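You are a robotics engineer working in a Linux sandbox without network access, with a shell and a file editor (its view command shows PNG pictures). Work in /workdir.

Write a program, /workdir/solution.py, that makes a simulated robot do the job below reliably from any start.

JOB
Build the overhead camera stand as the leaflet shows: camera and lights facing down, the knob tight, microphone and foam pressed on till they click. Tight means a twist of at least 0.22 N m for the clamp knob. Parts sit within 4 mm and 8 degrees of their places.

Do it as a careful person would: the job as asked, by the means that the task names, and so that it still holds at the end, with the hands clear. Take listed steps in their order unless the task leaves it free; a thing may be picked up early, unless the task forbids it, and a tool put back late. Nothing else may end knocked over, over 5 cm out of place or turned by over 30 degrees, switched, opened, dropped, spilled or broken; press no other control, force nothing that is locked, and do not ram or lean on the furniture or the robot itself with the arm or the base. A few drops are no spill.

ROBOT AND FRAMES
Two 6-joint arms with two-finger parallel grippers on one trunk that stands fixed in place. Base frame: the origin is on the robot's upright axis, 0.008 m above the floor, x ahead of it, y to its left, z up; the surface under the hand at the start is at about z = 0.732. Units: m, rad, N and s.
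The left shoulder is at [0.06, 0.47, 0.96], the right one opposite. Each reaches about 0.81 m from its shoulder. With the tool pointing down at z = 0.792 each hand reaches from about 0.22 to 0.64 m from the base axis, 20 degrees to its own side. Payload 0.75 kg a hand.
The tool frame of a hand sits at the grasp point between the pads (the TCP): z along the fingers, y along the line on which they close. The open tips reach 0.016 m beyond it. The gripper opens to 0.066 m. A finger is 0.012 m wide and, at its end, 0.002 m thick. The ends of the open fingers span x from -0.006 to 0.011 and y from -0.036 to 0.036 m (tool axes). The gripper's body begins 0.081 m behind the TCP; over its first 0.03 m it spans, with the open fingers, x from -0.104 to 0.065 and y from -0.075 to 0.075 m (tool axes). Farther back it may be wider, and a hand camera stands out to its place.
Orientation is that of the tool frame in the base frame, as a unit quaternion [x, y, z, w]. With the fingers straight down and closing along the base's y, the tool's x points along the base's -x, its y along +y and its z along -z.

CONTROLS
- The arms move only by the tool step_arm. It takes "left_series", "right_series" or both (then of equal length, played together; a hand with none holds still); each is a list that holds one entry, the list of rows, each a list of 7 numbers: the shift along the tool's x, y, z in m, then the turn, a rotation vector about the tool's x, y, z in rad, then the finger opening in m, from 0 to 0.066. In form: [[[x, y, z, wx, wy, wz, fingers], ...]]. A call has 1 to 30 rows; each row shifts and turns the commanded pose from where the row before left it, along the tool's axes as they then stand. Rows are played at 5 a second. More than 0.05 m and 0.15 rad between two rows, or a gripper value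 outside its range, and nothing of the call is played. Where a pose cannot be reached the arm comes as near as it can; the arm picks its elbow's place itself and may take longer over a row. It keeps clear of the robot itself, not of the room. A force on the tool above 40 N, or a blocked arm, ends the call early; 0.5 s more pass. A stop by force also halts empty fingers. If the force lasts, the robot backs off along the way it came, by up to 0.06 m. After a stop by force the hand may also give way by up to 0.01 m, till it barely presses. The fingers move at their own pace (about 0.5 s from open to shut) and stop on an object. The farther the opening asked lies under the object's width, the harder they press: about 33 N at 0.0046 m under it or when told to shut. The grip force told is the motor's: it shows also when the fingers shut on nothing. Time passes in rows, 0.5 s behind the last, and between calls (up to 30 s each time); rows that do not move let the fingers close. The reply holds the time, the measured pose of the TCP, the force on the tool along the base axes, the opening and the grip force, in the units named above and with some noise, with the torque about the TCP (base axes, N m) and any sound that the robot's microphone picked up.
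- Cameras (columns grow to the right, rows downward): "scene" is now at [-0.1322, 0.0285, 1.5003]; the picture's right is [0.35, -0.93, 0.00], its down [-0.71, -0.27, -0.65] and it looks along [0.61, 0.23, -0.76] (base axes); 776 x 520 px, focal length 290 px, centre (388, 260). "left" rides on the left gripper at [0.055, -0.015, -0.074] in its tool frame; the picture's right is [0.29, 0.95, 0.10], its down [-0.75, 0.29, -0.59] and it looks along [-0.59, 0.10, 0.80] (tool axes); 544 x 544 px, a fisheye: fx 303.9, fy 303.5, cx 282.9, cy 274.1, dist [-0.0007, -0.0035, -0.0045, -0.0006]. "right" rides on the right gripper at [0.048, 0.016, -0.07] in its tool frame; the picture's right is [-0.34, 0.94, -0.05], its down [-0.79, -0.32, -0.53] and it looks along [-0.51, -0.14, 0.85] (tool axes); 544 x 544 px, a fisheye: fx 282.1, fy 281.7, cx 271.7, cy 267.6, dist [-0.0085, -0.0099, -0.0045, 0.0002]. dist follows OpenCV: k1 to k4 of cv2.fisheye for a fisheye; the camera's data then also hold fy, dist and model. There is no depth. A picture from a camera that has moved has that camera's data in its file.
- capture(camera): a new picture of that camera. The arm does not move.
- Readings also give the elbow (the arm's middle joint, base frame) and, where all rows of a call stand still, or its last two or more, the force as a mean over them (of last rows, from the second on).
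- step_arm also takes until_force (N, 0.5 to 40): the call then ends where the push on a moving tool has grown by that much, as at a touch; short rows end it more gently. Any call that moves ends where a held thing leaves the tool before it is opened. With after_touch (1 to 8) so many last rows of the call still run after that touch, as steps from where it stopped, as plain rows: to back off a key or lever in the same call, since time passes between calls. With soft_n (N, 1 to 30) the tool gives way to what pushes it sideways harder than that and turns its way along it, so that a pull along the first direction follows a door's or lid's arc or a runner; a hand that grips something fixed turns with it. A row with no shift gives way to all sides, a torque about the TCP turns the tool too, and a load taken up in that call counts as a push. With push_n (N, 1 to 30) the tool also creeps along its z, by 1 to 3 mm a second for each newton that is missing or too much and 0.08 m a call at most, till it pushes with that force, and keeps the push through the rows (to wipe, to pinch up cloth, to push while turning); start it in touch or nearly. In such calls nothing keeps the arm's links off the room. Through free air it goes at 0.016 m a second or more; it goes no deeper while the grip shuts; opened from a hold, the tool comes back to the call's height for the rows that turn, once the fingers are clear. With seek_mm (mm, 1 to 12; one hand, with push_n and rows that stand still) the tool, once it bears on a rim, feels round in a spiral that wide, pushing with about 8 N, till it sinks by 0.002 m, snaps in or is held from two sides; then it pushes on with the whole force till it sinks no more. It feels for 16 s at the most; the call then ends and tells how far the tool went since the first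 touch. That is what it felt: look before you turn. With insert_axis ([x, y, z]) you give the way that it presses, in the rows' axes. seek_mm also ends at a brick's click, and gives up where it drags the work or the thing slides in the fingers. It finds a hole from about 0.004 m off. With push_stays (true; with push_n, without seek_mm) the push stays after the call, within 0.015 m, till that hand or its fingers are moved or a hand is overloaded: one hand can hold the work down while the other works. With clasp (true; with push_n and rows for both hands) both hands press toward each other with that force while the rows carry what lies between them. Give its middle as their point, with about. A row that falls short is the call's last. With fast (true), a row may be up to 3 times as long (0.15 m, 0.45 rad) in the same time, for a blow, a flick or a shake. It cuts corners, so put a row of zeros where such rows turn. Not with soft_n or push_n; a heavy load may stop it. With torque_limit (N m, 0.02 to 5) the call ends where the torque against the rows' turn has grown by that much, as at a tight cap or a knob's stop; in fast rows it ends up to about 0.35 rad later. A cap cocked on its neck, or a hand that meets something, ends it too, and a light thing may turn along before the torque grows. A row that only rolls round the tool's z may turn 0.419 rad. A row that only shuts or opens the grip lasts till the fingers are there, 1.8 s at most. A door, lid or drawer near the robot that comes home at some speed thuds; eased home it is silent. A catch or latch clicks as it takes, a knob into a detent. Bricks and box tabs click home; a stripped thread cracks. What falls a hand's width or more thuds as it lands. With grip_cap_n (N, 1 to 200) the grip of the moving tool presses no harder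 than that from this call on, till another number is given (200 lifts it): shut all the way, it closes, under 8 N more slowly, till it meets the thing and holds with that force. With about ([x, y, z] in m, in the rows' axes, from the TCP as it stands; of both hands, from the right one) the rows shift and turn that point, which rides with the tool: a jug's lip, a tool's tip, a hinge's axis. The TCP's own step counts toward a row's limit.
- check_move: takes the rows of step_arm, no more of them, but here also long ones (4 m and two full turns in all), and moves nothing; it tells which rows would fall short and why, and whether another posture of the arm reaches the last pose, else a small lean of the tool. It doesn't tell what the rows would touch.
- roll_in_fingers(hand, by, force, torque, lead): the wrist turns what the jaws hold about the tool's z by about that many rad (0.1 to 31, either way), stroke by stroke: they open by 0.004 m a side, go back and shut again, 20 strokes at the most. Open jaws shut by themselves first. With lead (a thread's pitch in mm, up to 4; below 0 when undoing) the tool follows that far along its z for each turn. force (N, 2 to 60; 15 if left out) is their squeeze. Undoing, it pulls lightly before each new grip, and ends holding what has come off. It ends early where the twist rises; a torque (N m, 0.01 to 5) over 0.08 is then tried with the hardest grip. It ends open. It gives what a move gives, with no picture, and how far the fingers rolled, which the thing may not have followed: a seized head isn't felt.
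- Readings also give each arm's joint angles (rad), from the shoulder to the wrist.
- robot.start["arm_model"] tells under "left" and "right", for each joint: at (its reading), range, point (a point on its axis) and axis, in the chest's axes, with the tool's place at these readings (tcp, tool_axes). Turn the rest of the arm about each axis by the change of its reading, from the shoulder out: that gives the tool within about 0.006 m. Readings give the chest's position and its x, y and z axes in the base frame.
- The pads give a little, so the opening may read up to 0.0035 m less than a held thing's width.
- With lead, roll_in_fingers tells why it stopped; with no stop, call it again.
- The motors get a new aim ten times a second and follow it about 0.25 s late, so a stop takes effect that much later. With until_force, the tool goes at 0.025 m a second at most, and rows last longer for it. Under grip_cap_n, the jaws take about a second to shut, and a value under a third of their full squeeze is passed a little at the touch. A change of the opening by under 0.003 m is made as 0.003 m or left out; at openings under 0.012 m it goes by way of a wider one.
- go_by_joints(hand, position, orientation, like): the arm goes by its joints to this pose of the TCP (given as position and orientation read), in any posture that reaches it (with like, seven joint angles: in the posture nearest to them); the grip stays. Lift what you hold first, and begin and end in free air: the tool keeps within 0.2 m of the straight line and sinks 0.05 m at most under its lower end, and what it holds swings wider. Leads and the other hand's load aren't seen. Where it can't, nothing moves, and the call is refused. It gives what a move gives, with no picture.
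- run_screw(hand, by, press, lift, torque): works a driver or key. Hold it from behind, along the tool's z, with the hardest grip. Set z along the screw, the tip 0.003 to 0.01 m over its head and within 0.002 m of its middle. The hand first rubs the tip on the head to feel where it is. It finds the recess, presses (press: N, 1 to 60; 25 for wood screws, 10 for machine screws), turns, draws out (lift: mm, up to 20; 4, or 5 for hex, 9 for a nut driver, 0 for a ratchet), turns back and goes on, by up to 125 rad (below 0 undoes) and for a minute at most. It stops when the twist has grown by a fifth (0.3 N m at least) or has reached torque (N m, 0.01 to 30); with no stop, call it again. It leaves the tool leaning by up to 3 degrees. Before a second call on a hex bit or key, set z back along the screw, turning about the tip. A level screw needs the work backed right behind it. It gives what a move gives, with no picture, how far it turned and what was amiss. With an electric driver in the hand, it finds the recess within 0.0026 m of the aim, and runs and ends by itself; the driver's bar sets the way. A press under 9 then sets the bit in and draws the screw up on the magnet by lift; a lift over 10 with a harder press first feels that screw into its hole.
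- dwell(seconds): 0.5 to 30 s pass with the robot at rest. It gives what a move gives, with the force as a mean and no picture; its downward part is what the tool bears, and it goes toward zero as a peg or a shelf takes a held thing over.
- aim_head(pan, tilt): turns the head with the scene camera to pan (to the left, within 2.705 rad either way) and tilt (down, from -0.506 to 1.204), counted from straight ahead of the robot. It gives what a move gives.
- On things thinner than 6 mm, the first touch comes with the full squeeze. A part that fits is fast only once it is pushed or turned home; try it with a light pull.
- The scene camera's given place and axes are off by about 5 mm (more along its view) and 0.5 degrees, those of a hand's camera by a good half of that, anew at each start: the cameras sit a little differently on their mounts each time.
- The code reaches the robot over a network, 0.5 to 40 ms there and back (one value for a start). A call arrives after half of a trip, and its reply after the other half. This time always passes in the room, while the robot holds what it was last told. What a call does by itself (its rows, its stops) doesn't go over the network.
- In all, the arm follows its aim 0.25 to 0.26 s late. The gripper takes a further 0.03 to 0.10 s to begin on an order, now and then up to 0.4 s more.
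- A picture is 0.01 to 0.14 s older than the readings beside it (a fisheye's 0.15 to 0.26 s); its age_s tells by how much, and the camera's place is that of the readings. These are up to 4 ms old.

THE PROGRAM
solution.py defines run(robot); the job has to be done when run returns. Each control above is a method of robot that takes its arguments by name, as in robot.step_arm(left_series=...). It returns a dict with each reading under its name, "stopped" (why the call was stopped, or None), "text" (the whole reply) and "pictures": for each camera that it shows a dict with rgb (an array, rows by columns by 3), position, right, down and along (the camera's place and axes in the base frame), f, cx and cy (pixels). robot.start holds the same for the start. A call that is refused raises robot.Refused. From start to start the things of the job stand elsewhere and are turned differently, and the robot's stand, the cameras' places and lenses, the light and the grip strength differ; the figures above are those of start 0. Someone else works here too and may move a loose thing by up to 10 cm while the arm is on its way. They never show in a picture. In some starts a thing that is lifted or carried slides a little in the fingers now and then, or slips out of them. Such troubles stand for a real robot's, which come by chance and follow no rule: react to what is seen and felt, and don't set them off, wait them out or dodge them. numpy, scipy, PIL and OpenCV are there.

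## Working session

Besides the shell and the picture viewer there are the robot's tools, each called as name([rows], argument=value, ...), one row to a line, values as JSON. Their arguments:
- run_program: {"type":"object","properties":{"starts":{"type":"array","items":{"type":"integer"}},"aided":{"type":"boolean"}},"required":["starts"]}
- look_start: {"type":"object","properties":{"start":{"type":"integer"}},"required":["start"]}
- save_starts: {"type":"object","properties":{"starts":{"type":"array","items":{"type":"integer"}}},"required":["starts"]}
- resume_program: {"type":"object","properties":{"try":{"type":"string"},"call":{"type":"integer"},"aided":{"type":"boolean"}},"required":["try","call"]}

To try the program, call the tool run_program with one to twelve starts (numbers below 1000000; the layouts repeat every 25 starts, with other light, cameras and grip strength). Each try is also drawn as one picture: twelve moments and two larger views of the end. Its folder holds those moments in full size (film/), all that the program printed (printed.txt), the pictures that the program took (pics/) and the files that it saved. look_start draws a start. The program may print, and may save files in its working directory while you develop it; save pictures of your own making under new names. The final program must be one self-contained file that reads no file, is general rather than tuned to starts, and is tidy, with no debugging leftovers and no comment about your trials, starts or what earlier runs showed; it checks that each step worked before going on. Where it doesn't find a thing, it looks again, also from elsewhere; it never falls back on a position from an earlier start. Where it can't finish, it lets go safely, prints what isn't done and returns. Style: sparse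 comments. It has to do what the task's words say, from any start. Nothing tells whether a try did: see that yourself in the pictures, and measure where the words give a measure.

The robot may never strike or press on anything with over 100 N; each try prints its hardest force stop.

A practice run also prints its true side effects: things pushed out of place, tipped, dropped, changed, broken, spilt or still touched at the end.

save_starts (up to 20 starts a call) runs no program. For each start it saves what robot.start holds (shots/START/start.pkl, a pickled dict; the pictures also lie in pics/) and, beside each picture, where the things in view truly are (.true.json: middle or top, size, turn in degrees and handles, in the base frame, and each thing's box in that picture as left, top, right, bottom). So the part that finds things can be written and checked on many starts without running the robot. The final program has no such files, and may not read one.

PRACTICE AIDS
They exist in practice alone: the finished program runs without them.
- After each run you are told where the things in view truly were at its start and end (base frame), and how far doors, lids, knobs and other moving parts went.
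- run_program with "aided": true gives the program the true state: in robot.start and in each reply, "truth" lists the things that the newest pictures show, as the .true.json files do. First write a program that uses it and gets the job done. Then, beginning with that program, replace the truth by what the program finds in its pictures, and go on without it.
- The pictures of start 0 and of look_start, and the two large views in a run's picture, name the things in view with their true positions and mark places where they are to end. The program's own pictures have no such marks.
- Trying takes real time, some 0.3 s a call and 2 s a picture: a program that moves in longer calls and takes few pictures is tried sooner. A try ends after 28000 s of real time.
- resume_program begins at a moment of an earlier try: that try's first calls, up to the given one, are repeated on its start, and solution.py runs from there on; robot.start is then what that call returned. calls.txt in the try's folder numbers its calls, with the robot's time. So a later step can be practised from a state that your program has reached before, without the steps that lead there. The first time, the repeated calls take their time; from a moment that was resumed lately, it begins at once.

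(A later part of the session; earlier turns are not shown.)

```bash
cd /workdir && tail -n +521 src/j_build.py; cat src/e_arm.py src/f_world.py
```

```text
            except Trouble:
                self.recover()


def run(robot):
    builder = Builder(robot)
    try:
        builder.prepare()
        builder.build()
    except Trouble as trouble:
        print(f"Stopped: {trouble}.")
    builder.withdraw()
    left = [name for step in STEPS for name in step if name not in builder.done]
    print("Not done: " + ", ".join(left) + "." if left else "The stand is built.")


# ---------------------------------------------------------------- arms

AXES = (2, 1, 1, 2, 1, 2)
LINKS = np.array([(0, 0, 0), (0, 0, 0), (0.05955, 0, 0.3), (0, 0, 0.3), (0, 0, 0), (0, 0, 0), (0, 0, 0.1998)])
LOWEST = np.array([-3.04, -1.8, 0.42, -3.04, -1.8, -3.04])
HIGHEST = np.array([3.04, 1.2, 3.0, 3.04, 2.17, 3.04])
DOWN = pose(np.diag([-1.0, 1, -1]))
WIDEST = 0.066
PINCH = np.array([3.5, 0, 12]) * MM
JERKINESS = np.array([1.0, 1.3, 2.2, 0.9, 1.3, 1.2]) * 1e-3
STIFFNESS = np.array([100, 300, 230, 30, 50, 30])
PLAY = np.array([(0, 6), (0, 0), (9, 7.5), (0, 2.7), (3, 2.3), (0, 4)]) * 1e-3     # each joint's sag and dead band
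PLAY_PER_REACH = np.outer(np.arange(6) == 1, [0.045, 0.027])


def chain(root, q):
    """The frames of the six joints and of the tool."""
    frames = [root]
    for j, axis in enumerate(AXES):
        frames.append(frames[-1] @ moved(turn(axis, q[..., j]), LINKS[j]))
    return frames[1:] + [frames[-1] @ pose(p=LINKS[6])]


def twists(frames, point):
    """How each joint shifts a point of the hand and turns it, in the base's axes."""
    return np.array([np.r_[np.cross(F[:3, a], point - F[:3, 3]), F[:3, a]] for F, a in zip(frames, AXES)]).T


def solve_chain(T):
    """Joint angles for tool poses given from the shoulder: [..., wrist bent down or up, joint]."""
    upper, fore, kink = norm(LINKS[2]), norm(LINKS[3]), np.arctan2(LINKS[2, 0], LINKS[2, 2])
    wrist = apply(T, -LINKS[6])
    cosine = ((wrist ** 2).sum(-1) - upper ** 2 - fore ** 2) / (2 * upper * fore)
    bend = np.arccos(np.clip(cosine, -1, 1))
    q0, q2 = heading(wrist), bend + kink
    q1 = (np.arctan2(norm(wrist[..., :2], axis=-1), wrist[..., 2]) - kink
          - np.arctan2(fore * np.sin(bend), upper + fore * np.cos(bend)))
    M = turn(1, -q1 - q2) @ turn(2, -q0) @ T
    q = np.stack([q0, q1, q2, heading(M[..., 2]), np.arccos(np.clip(M[..., 2, 2], -1, 1)),
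                  np.arctan2(M[..., 2, 1], -M[..., 2, 0])], -1)
    return np.stack([q, wrap(q * [1, 1, 1, 1, -1, 1] + [0, 0, 0, np.pi, 0, np.pi])], -2)


def strain(q):
    """How awkward a posture is; infinite where the arm can't work in it."""
    room = np.minimum(q - LOWEST, HIGHEST - q).min(-1)
    cost = (np.maximum(0.9 - q[..., 2], 0) / 0.3) ** 2 + (np.maximum(0.55 - abs(q[..., 4]), 0) / 0.2) ** 2
    cost = cost + (np.maximum(0.2 - room, 0) / 0.12) ** 2 + (q[..., 3] / 2.2) ** 4
    return np.where((room > 0.04) & (abs(q[..., 4]) > 0.18), cost, np.inf)


class Arm:
    def __init__(self, robot, name, side):
        self.robot, self.name, self.side = robot, name, side
        self.shoulder, self.signs = pose(p=[0.06, 0.47 * side, 0.96]), np.array([-side, 1, 1, -side, 1, -side])
        self.home = np.array([-0.1 * side, -0.45, 1.85, 0, 1.5, 0])
        self.held, self.grasp, self.intent, self.white = None, None, [], np.ones(3)
        self.read(robot.start)
        self.command, self.opening = self.q.copy(), WIDEST
        self.mount = inv(self.rated(self.q)) @ camera_pose(robot.start["pictures"][name])
        self.offsets, self.root, self.slack = np.zeros(6), self.shoulder, np.eye(4)
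        self.own_play, self.play_doubt = PLAY.copy(), np.tile(np.diag([3e-3, 1.5e-3]) ** 2, (6, 1, 1))

    def read(self, reply):
        """Takes in a reply; the tool's position refines the coarsely rounded joint angles."""
        q = np.delete(reply[self.name + "_joint angles"], 2) * self.signs
        frames = chain(self.shoulder, q)
        J = twists(frames, frames[-1][:3, 3])[:3]
        self.q = q + J.T @ np.linalg.solve(J @ J.T + 0.04 * np.eye(3), reply[self.name + "_position"] - frames[-1][:3, 3])
        self.width, self.force = reply[self.name + "_width"], np.array(reply[self.name + "_wrist_force"])
        self.torque, self.reply = np.array(reply[self.name + "_ft_torque"]), reply
        if self.held and any(sound in str(reply.get("heard")) for sound in ("snap", "click")):
            self.held.clicked = True

    def play(self, q):
        return (self.own_play + PLAY_PER_REACH * norm(chain(np.eye(4), q)[3][:2, 3])).T

    def rated(self, q):
        return chain(self.shoulder, q)[-1]

    def frames(self, q):
        frames = chain(self.root, q + self.offsets)
        return frames[:-1] + [frames[-1] @ self.slack]

    @property
    def pose(self):
        return self.frames(self.q)[-1]

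    @property
    def pinch(self):
        return apply(self.pose, PINCH)

    def eye(self, q):
        return self.frames(q)[-1] @ self.mount

    def postures(self, T):
        return solve_chain(inv(self.root) @ T @ inv(self.slack)) - self.offsets

    def joints(self, T, near):
        both = self.postures(T)
        both = near + wrap(both - near)
        return both[abs(both - near).sum(1).argmin()]

    def line(self, q, T, pitch=0.01):
        """The joint angles along the straight way from posture q to pose T."""
        start = self.frames(q)[-1]
        d = gap(start, T)
        count = int(np.ceil(max(norm(d[:3]) / pitch, norm(d[3:]) / min(0.1, 8 * pitch), 1e-3)))
        path = [q]
        for k in range(count):
            path.append(self.joints(start @ step(d * (k + 1) / count), path[-1]))

    def send(self, commands, opening=None, **options):
        self.opening = self.opening if opening is None else float(np.clip(opening, 0, WIDEST))
        run_up = np.linspace(self.command, commands[0], 2 + int(abs(commands[0] - self.command).sum() / 0.07))
        commands = np.vstack([run_up[1:-1], commands])
        poses = self.rated(np.vstack([self.command, commands]))
        rows = [gap(A, B).tolist() + [self.opening] for A, B in zip(poses, poses[1:])]
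        for first in range(0, len(rows), 30):
            try:
                self.read(self.robot.step_arm(**{self.name + "_series": [rows[first:first + 30]]}, **options))
            except self.robot.Refused as refusal:
                raise Trouble(f"the {self.name} arm's move was refused: {refusal}") from refusal
            self.command = commands[:first + 30][-1].copy()
            if self.reply["stopped"] or "out of reach" in self.reply["text"]:
                reason = self.reply["stopped"] or "out of reach"
                self.resync()
                raise Trouble(f"the {self.name} arm stopped: {reason}")

    def resync(self):
        """Gives the arm a known aim that holds it where it is without straining."""
        self.command = self.q - self.play(self.q)[0]
        T = self.rated(self.command)
        like = np.insert(self.command * self.signs, 2, 0)
        try:
            self.read(self.robot.go_by_joints(hand=self.name, position=T[:3, 3].tolist(), like=like.tolist(),
                                              orientation=Rotation.from_matrix(T[:3, :3]).as_quat().tolist()))
        except self.robot.Refused:
            self.play_doubt[:, 0, 0] += 0.01 ** 2

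    def set_fingers(self, opening, force=200):
        self.send(np.array([self.command] * 2), opening, grip_cap_n=force)

    def travel(self, stops, speed=1.0):
        """Moves briskly through joint postures."""
        sag, band = self.play(stops[-1])
        stops = np.vstack([self.command, np.array(stops) - sag])
        stops[1:] += np.clip(np.diff(stops, axis=0), -band, band)
        fine = np.vstack([np.linspace(a, b, 40, endpoint=False) for a, b in zip(stops, stops[1:])] + [stops[-1]])
        T = self.rated(fine)
        D = inv(T[:-1]) @ T[1:]
        effort = np.max([norm(D[:, :3, 3], axis=1) / 0.045, norm(rotvec(D[:, :3, :3]), axis=1) / 0.14,
                         abs(np.diff(fine, axis=0)).max(1) / 0.2], 0)
        to_corner = abs(np.cumsum(effort)[:, None] - np.cumsum(effort)[39::40]).min(1)
        along = np.r_[0, np.cumsum(effort * (1 + 2 * np.exp(-to_corner / 0.6)) / speed + 1e-9)]
        count = int(along[-1] + 3)
        pace = np.minimum(1, np.minimum(np.arange(count) / 2 + 0.5, np.arange(count)[::-1] / 3 + 1 / 6))
        marks = np.cumsum(pace) / pace.sum() * along[-1]
        self.play_doubt[:, 0, 0] = np.maximum(self.play_doubt[:, 0, 0], 2.5e-3 ** 2)
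        self.own_play += 0.2 * (PLAY - self.own_play)
        self.send(np.array([np.interp(marks, along, joint) for joint in fine.T]).T)
        self.resync()

    def follow(self, path, free=True, **options):
        """Plays a slow joint path, leading each joint by its friction. In free air the friction is learned."""
        if (path[1:] < LOWEST - 0.01).any() or (path[1:] > HIGHEST + 0.01).any():
            raise Trouble(f"the {self.name} arm can't reach there")
        before, ways = self.q, []
        for k in range(len(path) - 1):
            ahead = path[k + 1:] - path[k]
            first = ahead[(abs(ahead) > 7e-4).argmax(0), range(6)]
            ways.append(np.where(abs(first) > 7e-4, np.sign(first), ways[-1] if ways else 0))
        ways = np.array([0.8 * ways[0]] + ways)
        sag, band = self.play(path[-1])
        self.send(path - sag + ways * band, **options)
        for j in np.flatnonzero(ways[-1] * free):
            way, stuck = ways[-1, j], abs(self.q[j] - before[j]) < 7e-4
            P, h = self.play_doubt[j], np.array([1, -way])
            P[0, 0] += (1.2e-3 if stuck else 0.7e-3) ** 2
            gain = P @ h / (h @ P @ h + JERKINESS[j] ** 2)
            self.own_play[j] += gain * np.clip(self.q[j] - path[-1, j] - stuck * way * 5e-4, -0.012, 0.012)
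            P -= np.outer(gain, h @ P)

    def glide(self, T, speed=0.05, free=True):
        path = self.line(self.q, T, speed / 5)
        self.follow(np.vstack([path[:-1], 0.25 * path[-2] + 0.75 * path[-1], path[-1]]), free)

    def relax(self):
        self.follow(np.array([self.q, self.q]), free=False)

    def push(self, point, force):
        """Loads the soft joints so that a point of the hand presses with about this force and no other."""
        sag, band = self.play(self.q)
        lead = twists(self.frames(self.q), point)[:3].T @ force / STIFFNESS
        self.send(np.linspace(self.command, self.q - sag + lead + np.clip(3 * lead, -band, band), 4)[1:])

    def error(self, T, point):
        """The shift of a point of the hand and the turn that would bring the tool to T, in the base's axes."""
        now = self.pose
        return np.r_[apply(T, point) - apply(now, point), rotvec(T[:3, :3] @ now[:3, :3].T)]

    def settle(self, T, point, across, up, twist, tries=8):
        """Nudges the fewest and finest joints that bring a point of the hand within the tolerances."""
        weight = 1 / np.array([across, across, up, twist, twist, twist])
        for _ in range(tries):
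            error = self.error(T, point) * weight
            if max(norm(error[:2]), abs(error[2]), norm(error[3:])) < 1:
                return True
            J = twists(self.frames(self.q), apply(self.pose, point)) * weight[:, None]
            choices = []
            for used in list(itertools.product((0, 1), repeat=6))[1:]:
                A = J * used
                dq = np.linalg.solve(A.T @ A + np.eye(6) / 0.05 ** 2, A.T @ error)
                dq = np.sign(dq) * np.maximum(abs(dq), 1e-3) * used
                choices.append((((error - J @ dq) ** 2).sum() + ((A * JERKINESS) ** 2).sum(), dq))
            dq = min(choices, key=lambda choice: choice[0])[1]
            self.follow(np.linspace(self.q, self.q + dq, 2 + int(abs(dq).max() / 0.015)))
        return False


# ---------------------------------------------------------------- what is known

class Thing:
    def __init__(self, name, kind):
        self.name, self.kind = name, kind
        self.parent, self.local, self.shape, self.size = None, None, None, 1.0
        self.tried, self.trail, self.score, self.clicked = [], [], 0.0, False

    @property
    def known(self):
        return self.local is not None and (not isinstance(self.parent, Thing) or self.parent.known)

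    @property
    def pose(self):
        return self.local if self.parent is None else self.parent.pose @ self.local

    @property
    def middle(self):
        return apply(self.pose, self.shape.middle)

    @property
    def solids(self):
        return placed(self.shape.solids, self.pose)

    @property
    def twins(self):
        """The turns of the part that make no difference."""
        centre = pose(p=self.shape.middle * Z)
        return centre @ self.kind.twins @ inv(centre)

    def rests(self):
        """The rotations in which the part can lie, the steadiest first."""
        pieces = self.shape.corners
        centre = np.average([piece.mean(0) for piece in pieces], 0, [ConvexHull(piece).volume for piece in pieces])
        planes = np.unique(ConvexHull(self.shape.points).equations.round(6), axis=0)
        heights = -(planes[:, :3] @ centre + planes[:, 3])
        steady = (depth_in([planes], centre + heights[:, None] * planes[:, :3]) > -1e-5) & (heights < 3 * heights.min())
        ups = []
        for up in -planes[steady, :3][np.argsort(heights[steady])]:
            if all(angle(self.kind.twins[:, :3, :3] @ up, other).min() > 0.3 for other in ups):
                ups.append(up)
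        return [swing(up, Z) for up in ups] if self.kind.seat else [np.eye(3)]

    def mistrust(self, grasp):
        """A cost on grasps like those that were tried already."""
        return sum(1.5 * np.exp(-((self.twins @ T - grasp)[:, :3] ** 2 @ [5, 5, 5, 1e4]).sum(1).min()) for T in self.tried)

    def around(self, point, R):
        """The pose with this rotation that has the part's middle at the point."""
        return pose(R, point - R @ self.shape.middle)

    def rides_on(self, other):
        return self is other or self.parent is other or isinstance(self.parent, Thing) and self.parent.rides_on(other)


def doubt_of(shift, spin):
    return np.diag(np.r_[np.broadcast_to(shift, 3), np.broadcast_to(spin, 3)] ** 2)


SLACK = doubt_of(0.6 * MM, 0.0025)


class World:
    """A Kalman filter over the arms' errors, the kit's scale and the things' poses on their parents."""

    def __init__(self, robot, arms, things):
        self.robot, self.arms, self.things, self.head = robot, arms, things, Head()
        keys = [(arm, field) for arm in arms for field in ("offsets", "root", "slack", "mount")]
        keys += [(self.head, "mount")] + [(thing, "local") for thing in things]
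        self.slot = {key: slice(6 * i + 1, 6 * i + 7) for i, key in enumerate(keys)}
        self.P = np.zeros((6 * len(keys) + 1,) * 2)
        self.P[0, 0] = 0.03 ** 2
        self.scale, self.drawn_scale, self.table_height = 0.97, None, 0.74
        self.last_seen, self.rest = {arm: arm.q for arm in arms}, None
        for arm in arms:
            self.add((arm, "offsets"), doubt_of([0.02, 0.01, 0.012], [0.045, 0.035, 0.03]))
            self.add((arm, "root"), doubt_of(1.5 * MM, 0.002))
            self.add((arm, "slack"), SLACK)
            self.add((arm, "mount"), doubt_of(2.6 * MM, 0.006))
        self.redraw()

    def add(self, key, doubt):
        self.P[self.slot[key], self.slot[key]] += doubt

    def redraw(self):
        self.drawn_scale = self.scale
        for thing in self.things:
            thing.shape = Shape(self.scale * thing.size, thing.kind.pitch)
            thing.kind.draw(thing.shape)
            thing.shape.finish()

    def put(self, thing, T, doubt, parent=None):
        """Forgets what was known of a thing and starts from pose T."""
        for arm in self.arms:
            arm.held = thing if arm is parent else None if arm.held is thing else arm.held
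        thing.parent, thing.local = parent, T if parent is None else inv(parent.pose) @ T
        slot = self.slot[thing, "local"]
        self.P[slot], self.P[:, slot] = 0, 0
        self.loosen(thing, doubt)

    def forget(self, thing):
        if thing.known:
            thing.trail.append(np.r_[thing.middle[:2], self.table_height + 0.02])
        self.put(thing, None, doubt_of(0, 0))

    def loosen(self, thing, doubt, pivot=None):
        A = adjoint(pose(p=thing.shape.middle if pivot is None else pivot))
        A[:, 5] *= thing.kind.sides > 0
        self.add((thing, "local"), A @ doubt @ A.T)

    def effect(self, owner, frame):
        """How the state moves an arm's tool or a thing, as a step in the axes of frame."""
        J, back = np.zeros((6, len(self.P))), inv(frame)
        while isinstance(owner, Thing):
            J[:, self.slot[owner, "local"]] = adjoint(back @ owner.pose)
            owner = owner.parent
        if owner in self.arms:
            frames = owner.frames(owner.q)
            J[:, self.slot[owner, "offsets"]] = np.array([adjoint(back @ F)[:, 3 + a] for F, a in zip(frames, AXES)]).T
            J[:, self.slot[owner, "root"]] = adjoint(back @ owner.root)
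            J[:, self.slot[owner, "slack"]] = adjoint(back @ frames[-1])
        return J

    def aim_head(self, pan, tilt):
        self.robot.aim_head(pan=pan, tilt=tilt)
        self.head.mount = None
        self.add((self.head, "mount"), doubt_of([0.005, 0.005, 0.01], 0.009))
        return self.capture(self.head)

    def capture(self, arm):
        """A picture taken at rest, since it is older than the readings."""
        if any(each.reply is not self.rest for each in self.arms):
            self.rest = self.robot.dwell(seconds=0.5)
            for each in self.arms:
                each.read(self.rest)
        picture = self.robot.capture(camera=arm.name)["pictures"][arm.name]
        if arm is self.head:
            arm.mount = camera_pose(picture) if arm.mount is None else arm.mount
            return View(picture, arm)
        kept = np.exp(-norm((arm.q - self.last_seen[arm]) * [2, 2, 2, 1, 1, 1]))
        slot = self.slot[arm, "slack"]
        self.P[slot] *= kept
        self.P[:, slot] *= kept
        self.P[slot, slot] += (1 - kept ** 2) * SLACK
        arm.slack, self.last_seen[arm] = step(kept * gap(np.eye(4), arm.slack)), arm.q
        return View(picture, arm)

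    def obscure(self, view, thing):
        """Tells the view what may hide the thing."""
        solids = [s for t in self.things if t.known and t is not thing for s in placed(t.shape.solids[t.kind.floors:], t.pose)]
        solids += [s for arm in self.arms if arm is not view.camera for s in arm_solids(arm, arm.q)]
        view.blockers = view.fingers + placed(solids, inv(view.pose))

    def expect(self, view, thing):
        """Where a fresh view should show the thing, how that depends on the state, and its covariance."""
        T, camera = thing.pose, view.pose
        M = inv(camera) @ T
        J = self.effect(thing, T) - self.effect(view.camera, T)
        J[:, self.slot[view.camera, "mount"]] = -adjoint(inv(M))
        J[:3, 0] = inv(M)[:3, 3]
        M[:3, 3] *= self.drawn_scale / self.scale
        self.obscure(view, thing)
        return M, J, J @ self.P @ J.T + doubt_of(0.02 * MM, 1e-4)

    def match(self, view, thing):
        M, _, S = self.expect(view, thing)
        e, _, normal = view.edges(thing.shape, M)
        if len(e) < 6:
            return Match(M)
        slopes = view.slopes(M, e[:, :3], normal)[1]
        spread = np.sqrt(np.percentile(((slopes @ S) * slopes).sum(1), 85))
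        tries = [(M, (3, 2, 2))]
        if spread > 1:
            tries.append((M, (7, 4, 3, 2)))
        if spread > 2.5:
            start = view.slide(thing.shape, M, int(min(3 * spread, 60))).M
            tries += [(start, (4, 3, 2)), (start, (11, 7, 4, 3, 2))]
        if spread > 10:
            starts = [view.slide(thing.shape, start, 100, 2).M for start in turn(2, [0, -0.09, 0.09]) @ M]
            tries += [(start, (40, 25, 25, 15, 15, 9, 5, 3, 2)) for start in [M, *starts]]
        matches = [view.fit(thing.shape, start, M, S, reaches) for start, reaches in tries]
        for match in matches:
            d = gap(M, match.M)
            match.surprise = d @ np.linalg.solve(S, d)
        return max(matches, key=lambda match: match.score * min(1, match.count / len(e)) - 0.002 * match.surprise)

    def absorb(self, view, thing, match):
        M, J, S = self.expect(view, thing)
        self.update(J, S, gap(M, match.M), match.information)

    def pin(self, thing, change, information):
        """Takes it as measured that a thing's pose on its parent is off by this step."""
        J = np.eye(len(self.P))[self.slot[thing, "local"]]
        S = J @ self.P @ J.T + doubt_of(0.02 * MM, 1e-4)
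        self.update(J, S, np.linalg.solve(np.linalg.inv(S) + information, information @ change), information)

    def update(self, J, S, change, information):
        gain = self.P @ J.T @ np.linalg.inv(S)
        self.P -= gain @ (S - np.linalg.inv(np.linalg.inv(S) + information)) @ gain.T
        self.P = (self.P + self.P.T) / 2
        dx = gain @ change
        self.scale *= 1 + dx[0]
        for (owner, field), slot in self.slot.items():
            value = getattr(owner, field)
            if value is not None:
                setattr(owner, field, value + dx[slot] if field == "offsets" else value @ step(dx[slot]))
        if abs(self.scale / self.drawn_scale - 1) > 0.002:
            self.redraw()

    def sight_fingers(self, view):
        """Corrects the camera's place on its hand by the look of the fingers."""
        arm, shape = view.camera, finger_shape(view.camera.width)
        M, J = inv(arm.mount), np.zeros((6, len(self.P)))
        J[:, self.slot[arm, "mount"]] = -adjoint(arm.mount)
        S = J @ self.P @ J.T + doubt_of(0.1 * MM, 0.001)
        view.blockers = []
        match = max((view.fit(shape, start, M, S, reaches) for start in (M, view.slide(shape, M, 30).M)
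                     for reaches in ((4, 3, 2), (16, 10, 6, 3, 2))), key=lambda match: match.score)
        view.blockers = view.fingers
        if match.score > 0.4:
            self.update(J, S, gap(M, match.M), match.information / 4)
        return match


def arm_solids(arm, q):
    """The arm's hand and forearm as convex solids in the base frame."""
    frames = arm.frames(q)
    hand, forearm = finger_shape(arm.width), Shape(1)
    for limits in (((-22, 22), (-75, 75), (-108, -80)), ((20, 66), (-26, 26), (-98, -62)),
                   ((-104, -20), (-22, 22), (-140, -96)), ((-30, 30), (-30, 30), (-230, -108))):
        hand.solid(list(itertools.product(*limits)))
    forearm.solid(list(itertools.product((-30, 30), (-30, 30), (-30, 300))))
    return placed(hand.solids, frames[-1]) + placed(forearm.solids, frames[2])
```

```bash
cd /workdir && cat src/i_find.py src/g_space.py
```

```text
# ---------------------------------------------------------------- finding things

CELL, ABOVE_TABLE = 0.003, 0.018
CHART = np.stack(np.meshgrid(np.arange(0.17, 0.9, CELL), np.arange(-0.72, 0.72, CELL), 0), -1)[:, :, 0]


def chart_of(world, view, floors=()):
    """The view's colours as seen from above, without the known things; the last layer is what isn't bare table."""
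    P = apply(inv(view.pose), CHART.reshape(-1, 3) + (world.table_height + ABOVE_TABLE) * Z).reshape(CHART.shape)
    uv = view.project(P)
    seen = view.inside(uv) & (P[..., 2] > 0)
    chart = np.dstack([view.sample(uv, tint.copy(), cv2.INTER_LINEAR) * seen for tint in np.moveaxis(view.tints, 2, 0)[:-1]])
    world.obscure(view, None)
    view.blockers += placed(floors, inv(view.pose))
    covered = np.zeros(seen.shape, np.uint8)
    covered[::2, ::2] = cv2.dilate(chart.max(2), np.ones((3, 3)))[::2, ::2] > 0.15
    covered[covered > 0] = np.concatenate([hidden(view.blockers, np.zeros(3), some, 1.5 * MM)
                                           for some in np.array_split(P[covered > 0], 30)])
    chart *= 1 - cv2.dilate(covered, np.ones((3, 3)))[..., None]
    return np.dstack([chart, chart.sum(2).clip(0, 1) + 0.6 * ~seen]).astype(np.float32)


def hints(world, chart, thing, most=3):
    """Places where the chart has a patch of the thing's colours and size, the likeliest first."""
    shape, R = thing.shape, thing.rests[0]
    layers = [chart[..., colour].copy() for colour in thing.kind.colours]
    half = int(shape.radius / CELL) + 5
    best = np.zeros(chart.shape[:2], np.float32)
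    for S in spins(24 if shape.radius > 0.05 else 3):
        figure = np.zeros((2 * half + 1,) * 2, np.float32)
        for piece in shape.corners:
            outline = ((piece - shape.middle) @ (S[:2, :3] @ R).T / CELL + half).round().astype(np.int32)
            cv2.fillConvexPoly(figure, cv2.convexHull(outline), 1)
        rim = cv2.dilate(figure, np.ones((11, 11))) - cv2.dilate(figure, np.ones((5, 5)))
        shares = np.array([cv2.filter2D(layer, -1, figure / figure.sum()) for layer in layers])
        around = cv2.filter2D(0.7 * sum(layers) + 0.8 * chart[..., -1], -1, rim / rim.sum())
        best = np.maximum(best, np.minimum(shares.sum(0), 0.2 + 4 * shares.min(0)) - around)
    found = []
    while len(found) < most and best.max() > 0.12:
        row, column = divmod(best.argmax(), best.shape[1])
        found.append((best.max(), CHART[row, column] + (world.table_height + ABOVE_TABLE) * Z))
        cv2.circle(best, (int(column), int(row)), half - 3, 0, -1)
    return found


def lying(thing, point):
    """The ways in which a thing may lie around a point."""
    count = 60 if thing.shape.radius > 0.05 else 24
    for R in thing.rests:
        alike = (thing.kind.sides or count) if abs(R[2, 2]) > 0.999 else 1
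        yield from thing.around(point, spins(count)[:count // alike, :3, :3] @ R)


def search(world, view, thing, seeds, reach, doubt=doubt_of(6 * MM, 0.2)):
    """The best match near any of the seed poses, which may be off to the side by reach."""
    world.obscure(view, thing)
    shape, seeds, up = thing.shape, inv(view.pose) @ np.array(list(seeds)), view.pose[2, :3]
    pixel = norm(apply(seeds[0], shape.middle)) / view.focal[0]
    blur = 2 if shape.radius > 45 * pixel and reach > 0.01 and view.lens is not None else 1
    A = adjoint(pose(p=shape.middle))

    def slide(M):
        match = view.slide(shape, M, int(min(reach / pixel, 100)), blur)
        before, after = apply(M, shape.middle), apply(match.M, shape.middle)
        if unit(after) @ up < -0.45:
            match.M = moved(match.M, after * (before @ up / (after @ up) - 1))
        return match

    def refine(starts):
        matches = [view.fit(shape, M, M, A @ doubt @ A.T, reaches) for M in starts for reaches in ((4, 3, 2), (9, 6, 3, 2))]
        for match in matches:
            match.score *= min(1, 1.8 * match.count / (1 + len(shape.seen_from(inv(match.M)[:3, 3]))))
        return max(matches, key=lambda match: match.score)

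    slid = sorted(map(slide, seeds), key=lambda match: -match.score)
    best = refine([seeds[0]] + [match.M for match in slid[:5]])
    if 0.25 < best.score < 0.7 and doubt[3, 3] > 0.01:
        middle = apply(best.M, shape.middle)
        best = refine([best.M] + [turned(best.M, rot(0.4 * axis), middle) for axis in spins(6)[:, :3, 0]])
    return best


LEVEL = doubt_of([0.015, 0.015, 0.02], [0.002, 0.002, 0.1])
FLAT = doubt_of([2 * MM, 2 * MM, 0.2 * MM], [3e-4, 3e-4, 0.005])
PLAIN_FIRST = ("yoke", "boom", "battery", "weight", "foam", "camera", "post", "first light", "second light",
               "microphone", "spacer", "knob", "washer")


class Scout:
    """Moves the cameras about, finds the things and keeps track of them."""

    def __init__(self, robot):
        self.robot, self.arms = robot, [Arm(robot, "left", 1), Arm(robot, "right", -1)]
        self.things = {name: Thing(name, kind) for name, kind in KIT.items()}
        self.board, self.leaflet, self.base = (self.things[name] for name in ("board", "leaflet", "base"))
        self.parts = [self.things[name] for name in PLAIN_FIRST]
        self.world = World(robot, self.arms, list(self.things.values()))
        self.board_places = self.board_votes = None

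    def other(self, arm):
        return self.arms[arm is self.arms[0]]

    def go(self, arm, q, spread=True):
        space = Space(self.world, arm)
        arm.travel(space.route(q), 0.8 if arm.held else 1)
        if spread and not arm.held and arm.opening < WIDEST and space.around_hand(arm.pose, WIDEST) > 4 * MM:
            arm.set_fingers(WIDEST)

    def park(self, *arms):
        for arm in arms:
            if abs(arm.q - arm.home).max() > 0.1:
                self.go(arm, arm.home)

    def position(self, arm, point, distance, **how):
        """Brings a hand's camera to where it sees a point."""
        q = next(Space(self.world, arm).lookouts(point, distance, **how), None)
        if q is None:
            raise Trouble(f"the {arm.name} hand can't look there")
        self.go(arm, q)

    def look(self, point, distance, arms=None, **how):
        """A picture of a point by the nearest hand that can see it."""
        for arm in arms or sorted(self.arms, key=lambda arm: (bool(arm.held), -arm.side * point[1])):
            with contextlib.suppress(Trouble):
                if not self.other(arm).held:
                    self.park(self.other(arm))
                self.position(arm, point, distance, **how)
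                return self.world.capture(arm)
        raise Trouble("no hand can look there")

    def track(self, view, thing, seeds=()):
        """Refines a thing's pose, or finds it near one of the seed poses. Returns None if too little of it shows."""
        match = self.world.match(view, thing)
        good = match.count >= 10 and match.score > 0.42 and match.surprise < 60
        log_match(self.world, view, thing, match, "track", good)
        if len(seeds) and not (good and match.score > 0.64):
            rival = search(self.world, view, thing, seeds, 0.015)
            better = rival.score > match.score + 0.1 and rival.score * rival.count > match.score * match.count
            log_match(self.world, view, thing, rival, "rival", rival.score > 0.52 and (better or not good))
            if rival.score > 0.52 and (better or not good):
                self.adopt(view, thing, rival, thing.parent)
                return True
        if good:
            self.world.absorb(view, thing, match)
        return bool(good) if good or match.count > 0.6 * len(thing.shape.seen_from(inv(match.M)[:3, 3])) else None

    def adopt(self, view, thing, match, parent=None, doubt=doubt_of(0.01, 0.2)):
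        match.M[:3, 3] *= self.world.scale / self.world.drawn_scale
        self.world.put(thing, view.pose @ match.M, doubt, parent)
        self.world.absorb(view, thing, match)

    def recognise(self, view, thing, point, reach, seeds=(), least=0.55):
        """Tries to find the thing lying near a point."""
        world, doubt = self.world, LEVEL if thing is self.base else doubt_of(6 * MM, 0.2)
        match = search(world, view, thing, [*seeds, *lying(thing, point)], reach, doubt)
        T = view.pose @ match.M
        foot = apply(T, thing.shape.points)[:, 2].min() - world.table_height
        rivals = [other for other in self.parts if other.known and other is not thing
                  and norm(other.middle - apply(T, thing.shape.middle)) < 0.016]
        good = match.score > least and (thing is self.base or -0.012 < foot < 0.04 and all(
            other.parent is None and other.kind.draw is not thing.kind.draw and other.score < match.score for other in rivals))
        log_match(self.world, view, thing, match, "recognise foot %.0f" % (foot / MM), good)
        if good:
            thing.score = match.score
            self.adopt(view, thing, match, doubt=doubt)
            for other in rivals if thing is not self.base else ():
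                world.forget(other)
        return good

    def scan(self, view, leave_out=None):
        """Takes in what a view shows, and returns leads to the missing things: strength, place and thing."""
        world, eye, leads = self.world, view.pose[:3, 3], []
        if view.camera in self.arms:
            self.survey(view)
            for thing in [self.base, *self.parts]:
                loose = thing.known and thing.parent is None and thing is not leave_out
                if loose and norm(thing.middle - eye) < 0.27 + 1.5 * thing.shape.radius:
                    world.loosen(thing, doubt_of([0.5 * MM, 0.5 * MM, 0.1 * MM], [3e-4, 3e-4, 0.003]))
                    if self.track(view, thing) is False and thing.kind.seat:
                        world.forget(thing)
        missing = [thing for thing in self.parts if thing.local is None]
        chart = chart_of(world, view, self.base.solids) if missing else None
        for thing in missing:
            for strength, point in hints(world, chart, thing):
                strength *= self.credit(eye, point)
                if strength > 0.3 and not thing.known and norm(point - eye) < 0.3 + 2 * thing.shape.radius:
                    self.recognise(view, thing, point, 0.02)
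                leads.append((strength, point, thing))
        return leads

    def credit(self, eye, point):
        """How likely a patch of colour is a missing part rather than the leaflet or the room."""
        on_leaflet = hidden(self.leaflet.solids, eye, point[None], 0.025)[0]
        return (0.4 if on_leaflet else 1) * (0.4 if depth_in(self.board.solids, point[None])[0] < -0.09 else 1)

    def find(self, wanted):
        """Follows up the head's and the hands' leads, and combs the table, till the wanted things are known."""
        if all(thing.known for thing in wanted):
            return True
        self.park(*self.arms)
        leads = self.scan(self.world.capture(self.world.head))
        leads += [(0.7, point, thing) for thing in wanted for point in thing.trail[-2:]]
        for strength, floor, xs, ys in ((0.42, self.board, (-0.27, 0, 0.27), (0.02,)),
                                        (0.34, self.base, (-0.05, 0.05), (-0.11, -0.04)),
                                        (0.3, self.board, (-0.4, -0.14, 0.14, 0.4), (-0.13, 0.16))):
            leads += [(strength, apply(floor.pose, (x, y, 0.02 if floor is self.base else 0.01)), None) for x in xs for y in ys]
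        visited = [self.base.middle + Z]
        while len(visited) < 36 and (missing := [thing for thing in wanted if not thing.known]):
            leads = [(strength, point, thing) for strength, point, thing in leads if thing in [None, *missing]
                     and strength > 0.1 and norm(point - visited, axis=1).min() > 0.04]
            if not leads:
                break
            points = np.array([lead[1] for lead in leads])
            taken = [s for thing in self.parts if thing.known for s in thing.solids] + ROOM
            worth = np.where(depth_in(taken, points - 4 * MM * Z) > -6 * MM, 0.2, 1) * [lead[0] for lead in leads]
            visited.append(points[np.argmax(worth - 0.3 * norm((points - visited[-1])[:, :2], axis=1))])
            log("lead", visited[-1], [(round(float(l[0]), 2), l[2] and l[2].name) for l in leads if (l[1] == visited[-1]).all()])
            try:
                view = self.look(visited[-1], 0.23, elevation=65 * DEG)
            except Trouble:
                continue
            leads += self.scan(view)
            for thing in missing if len(missing) < 3 else ():
                if not thing.known:
                    self.recognise(view, thing, visited[-1], 0.06, least=0.62)
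        return all(thing.known for thing in wanted)

    def calibrate(self, arm):
        """Learns the errors of an arm and its camera from the fingers and from three views of the base."""
        world, base = self.world, self.base
        world.sight_fingers(world.capture(arm))
        outward, good = heading(base.middle - arm.shoulder[:3, 3]), 0
        for distance, elevation, side in 2 * ((0.28, 55, 0), (0.2, 40, 0.6), (0.22, 70, -0.8), (0.3, 45, -0.4)):
            view = self.look(base.middle, distance, [arm], elevation=elevation * DEG, bearing=outward + side)
            good += self.track(view, base) or self.recognise(view, base, base.middle, 0.11, [base.pose])
            if good == 3:
                return view.balance(view.spots(base.shape, inv(view.pose) @ base.pose)[0])
        raise Trouble(f"the {arm.name} camera doesn't show the base")

    def prepare(self):
        world, base = self.world, self.base
        for arm in self.arms:
            arm.resync()
            arm.travel([arm.home])
        for pan, tilt in ((0, 0.9), (0.2, 0.8), (-0.2, 1.0)):
            view = world.aim_head(pan, tilt)
            view.balance(view.project(apply(inv(view.pose), [(0.1, y, 0.74) for y in np.linspace(-0.3, 0.3, 25)])))
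            if any(self.recognise(view, base, point + 0.025 * Z, 0.03, least=0.48)
                   for _, point in hints(world, chart_of(world, view), base, 5)):
                break
        else:
            raise Trouble("can't find the base")
        world.put(base, base.pose, LEVEL)
        for arm in self.arms:
            world.table_height = base.pose[2, 3] - 8 * MM
            self.calibrate(arm)
        self.track(view, base)
        view.balance(view.spots(base.shape, inv(view.pose) @ base.pose)[0])
        self.furnish(view)
        log("prepared: scale", world.scale, "table", world.table_height, [a.offsets * 1000 for a in self.arms], [a.white for a in self.arms])
        self.park(*self.arms)

    def furnish(self, view):
        """Finds the leaflet and the board in the head's picture."""
        world, eye, (x, y, _) = self.world, view.pose[:3, 3], self.base.middle
        world.table_height = z = self.base.pose[2, 3] - 8 * MM * world.scale
        seeds = [moved(turn(2, yaw * DEG), [0.7, 0, z + up]) for yaw in range(-114, -65, 8) for up in (-0.03, 0, 0.03)]
        T = view.pose @ search(world, view, self.leaflet, seeds, 0.3, doubt_of(0.04, [0.003, 0.003, 0.1])).M
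        self.leaflet.size = np.clip((z - eye[2]) / (T[2, 3] - eye[2]), 0.85, 1.15)
        world.redraw()
        world.put(self.leaflet, moved(T, (self.leaflet.size - 1) * (T[:3, 3] - eye)), LEVEL)
        seeds = [moved(turn(2, yaw * DEG), [x + 0.05, y, self.base.pose[2, 3]]) for yaw in np.arange(-108, -71, 1.5)]
        self.board.local = view.pose @ search(world, view, self.board, seeds, 0.13, 16 * FLAT).M
        grid = np.array(np.meshgrid(np.arange(-18, 19, 3), np.arange(-75, 76, 3), np.linspace(-2, 2, 7))).reshape(3, -1).T
        self.board_places = self.board.pose @ moved(turn(2, grid[:, 2] * DEG), grid * [MM, MM, 0])
        self.board_votes = 30.0 * (abs(grid[:, 1]) < 10) - norm(grid, axis=1) / 10
        log_view(view, [self.board, self.leaflet, self.base], "furnish")

    def survey(self, view):
        """Adds a hand's view to the votes on where the faint board and its ribs lie."""
        world, board = self.world, self.board
        self.board_places[:, 2, 3] = self.base.pose[2, 3]
        self.board_votes += view.sweep(board.shape, self.board_places)
        M = inv(view.pose) @ self.board_places[self.board_votes.argmax()]
        world.obscure(view, board)
        board.local = view.pose @ view.fit(board.shape, M, M, FLAT, (4, 3, 2)).M
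        world.table_height = self.base.pose[2, 3] - 8 * MM * world.scale
        log("    board", board.pose[:3, 3], heading(board.pose[:3, 0]) / DEG)


# ---------------------------------------------------------------- free space

@functools.lru_cache(64)
def hand_balls(opening):
    """Balls that cover the hand, as rows of centre and radius in the tool's frame."""
    finger = []
    for z in (15.6, 11, 5, -2, -10, -19, -30):
        u = (16 - z) / 46
        finger += [(x, y, z, 0.4 + 1.5 * u) for x in np.linspace(-1.3 - 16 * u, 8.4 + 9 * u, 3)
                   for y in (0.4 + 4 * u, 1.6 + 20 * u)]
    finger += [(x, 14, z, 15) for x in (-12, 2, 17) for z in (-46, -66)]
    balls = [(x, k * (y + opening / MM / 2), z, r) for x, y, z, r in finger for k in (-1, 1)]
    balls += [(x, y, -95, 20) for x in (-10, 10) for y in range(-63, 64, 21)]
    balls += [(x, y, z, r) for x, z, r in ((53, -76, 18), (33, -88, 16), (-86, -115, 24), (-52, -125, 24))
              for y in (-12, 12)]
    balls += [(0, 0, -130, 31), (0, 0, -165, 36), (0, 0, -200, 38)]
    return np.array(balls) * MM


def load_balls(thing, local):
    points = thing.shape.edges[:, :3]
    points = points[np.unique((points / 0.008).round(), axis=0, return_index=True)[1]]
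    return np.c_[apply(local, points), np.full(len(points), 2 * MM)]


def slab(x, y, z):
    return np.unique(ConvexHull(list(itertools.product(x, y, z))).equations.round(7), axis=0)


ROOM = [slab((-0.4, 0.2), (-0.8, 0.8), (0, 0.92)), slab((-1, 2), (0.71, 1), (0, 2))]
LEVERS = np.array([3, 3, 3, 1, 1, 0.7])
LIFTS = np.array([(0, -a, b, 0, (a - b) / 2, 0) for a, b in ((0.12, 0), (0.25, 0), (0.3, 0.3), (0.45, 0.15), (0.75, 0.4))])


class Space:
    """What one arm has to keep clear of just now."""

    def __init__(self, world, arm, leave_out=(), alone=False):
        self.arm, self.floor = arm, world.table_height
        self.groups = [(t.middle, t.shape.radius, t.solids) for t in world.things
                       if t.known and not t.rides_on(arm) and t not in leave_out]
        self.groups.append((np.zeros(3), 9, ROOM))
        for other in world.arms:
            for q in [other.q, *other.intent] if other is not arm and not alone else ():
                frames = other.frames(q)
                load = placed(other.held.shape.solids, frames[-1] @ other.held.local) if other.held else []
                self.groups.append((frames[3][:3, 3], 0.36, arm_solids(other, q) + load))

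    def clearance(self, centres, radii, worth=1):
        points = centres.reshape(-1, 3)
        room = np.minimum(points[:, 2] - self.floor, 0.1)
        for middle, radius, solids in self.groups:
            near = np.flatnonzero(((points - middle) ** 2).sum(1) < (radius + 0.065) ** 2)
            for some in np.array_split(near, 1 + len(near) // 8000) if len(near) else ():
                room[some] = np.minimum(room[some], -depth_in(solids, points[some]))
        return ((room.reshape(centres.shape[:-1]) - radii) * worth).min(-1)

    def around_hand(self, T, opening):
        """The hand's clearance, that of its bulky parts counting for less."""
        balls = hand_balls(opening)
        return self.clearance(apply(T, balls[:, :3]), balls[:, 3], np.where(balls[:, 3] > 0.01, 0.3, 1))

    def around_forearm(self, q):
        return self.clearance(apply(self.arm.frames(q)[2], np.outer(np.linspace(0.05, 0.27, 6), Z)), 0.038)

    def around_arm(self, q):
        """The clearance of the hand, its load and the forearm in each posture."""
        arm, balls = self.arm, hand_balls(self.arm.width)
        if arm.held:
            balls = np.vstack([balls, load_balls(arm.held, arm.held.local)])
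        return np.minimum(self.clearance(apply(arm.frames(q)[-1], balls[:, :3]), balls[:, 3]), self.around_forearm(q))

    def route(self, goal, margin=0.028):
        """Joint postures that lead to the goal through free space."""
        arm, start = self.arm, self.arm.q
        ends = self.around_arm(np.array([start, goal]))
        ends = np.minimum(0.65 * ends, ends - 4e-5 / margin)

        def is_free(a, b):
            q = np.linspace(a, b, 2 + int(norm((b - a) * LEVERS) / 0.08))
            away = norm((q[:, None] - [start, goal]) * LEVERS, axis=2)
            return (self.around_arm(q) > np.minimum((ends + 1.5 * margin * np.maximum(away - 0.25, 0)).min(1), margin)).all()

        stops = [start, goal]
        for q in (start, goal):
            T = arm.frames(q)[-1]
            backed = [arm.joints(moved(T, up * Z - back * T[:3, 2]), q)
                      for back, up in ((0.04, 0), (0.09, 0), (0.15, 0), (0, 0.04), (0, 0.1), (0.05, 0.05),
                                       (0.08, 0.08 * T[2, 2]), (0.16, 0.12 * T[2, 2]))]
            stops += backed + [p + lift for p in (q, backed[1]) for lift in LIFTS]
            if margin < 0.02:
                aside = np.array([arm.joints(moved(T, far * S[:3, 0] + up * Z), q) for S in spins(12)
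                                  for far, up in ((0.04, 0.002), (0.08, 0.01), (0.12, 0.04), (0.12, 0.15))])
                stops += list(aside[self.around_arm(aside) > self.around_arm(q)])
        for u in (0.25, 0.5, 0.75):
            between = start + u * (goal - start)
            stops += [between + lift for lift in LIFTS] + [np.r_[arm.home[:3], between[3:]]]
        stops = np.vstack([stops[:2], np.clip(stops[2:], LOWEST + 0.05, HIGHEST - 0.05)])
        lengths = norm((stops[:, None] - stops) * LEVERS, axis=2)
        queue, reached = [(0, 0, [0])], set()
        while queue:
            _, gone, way = heapq.heappop(queue)
            if way[-1] in reached or len(way) > 1 and not is_free(*stops[way[-2:]]):
                continue
            if way[-1] == 1:
                return stops[way[1:]]
            reached.add(way[-1])
            for i, length in enumerate(gone + 0.3 + lengths[way[-1]]):
                heapq.heappush(queue, (length + lengths[i, 1], length, way + [i]))
        if margin > 0.005:
            return self.route(goal, margin / 2.5)
        raise Trouble(f"no free way for the {self.arm.name} arm")

    def lookouts(self, point, distance, elevation=55 * DEG, bearing=None, across=np.zeros(3)):
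        """Postures from which the hand's camera sees a point, the best first; across is a line of sight to avoid."""
        arm = self.arm
        outward = heading(point - arm.shoulder[:3, 3])
        far, high, side, roll, lean = (a.ravel() for a in np.meshgrid(
            distance * np.array([1, 1.25, 1.6, 2.1]), np.arange(10, 86, 15) * DEG, np.arange(-80, 81, 20) * DEG,
            np.array([0, -50, 50, -100, 100, -150, 150]) * DEG, np.array([12, 24]) * DEG))
        T = turn(2, outward + side) @ turn(1, high - np.pi / 2) @ DOWN
        eyes = point - far[:, None] * T[:, :3, 2]
        T = T @ turn(2, roll) @ turn(1, lean)
        T = moved(T, eyes - apply(T, arm.mount[:3, 3]))
        q = arm.postures(T)
        cost = 4 * np.log(far / distance) + ((high - elevation) / 0.4) ** 2 + 3 * (unit(point - eyes) @ across) ** 2
        cost += (side / 1.5) ** 2 if bearing is None else (wrap(outward + side - bearing) / 0.4) ** 2
        cost = (cost[:, None] + 0.5 * strain(q) + 0.35 * abs(q - arm.q).max(-1)).ravel()
        order = np.argsort(cost)[:np.isfinite(cost).sum()]
        solids = [s for middle, radius, group in self.groups for s in group if depth_in([s], point[None])[0] < -0.02]
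        for some in np.array_split(order, 1 + len(order) // 30) if len(order) else ():
            postures = q.reshape(-1, 6)[some]
            yield from postures[(self.around_arm(postures) > 0.025) & ~hidden(solids, point, eyes[some // 2], 4 * MM)]
```

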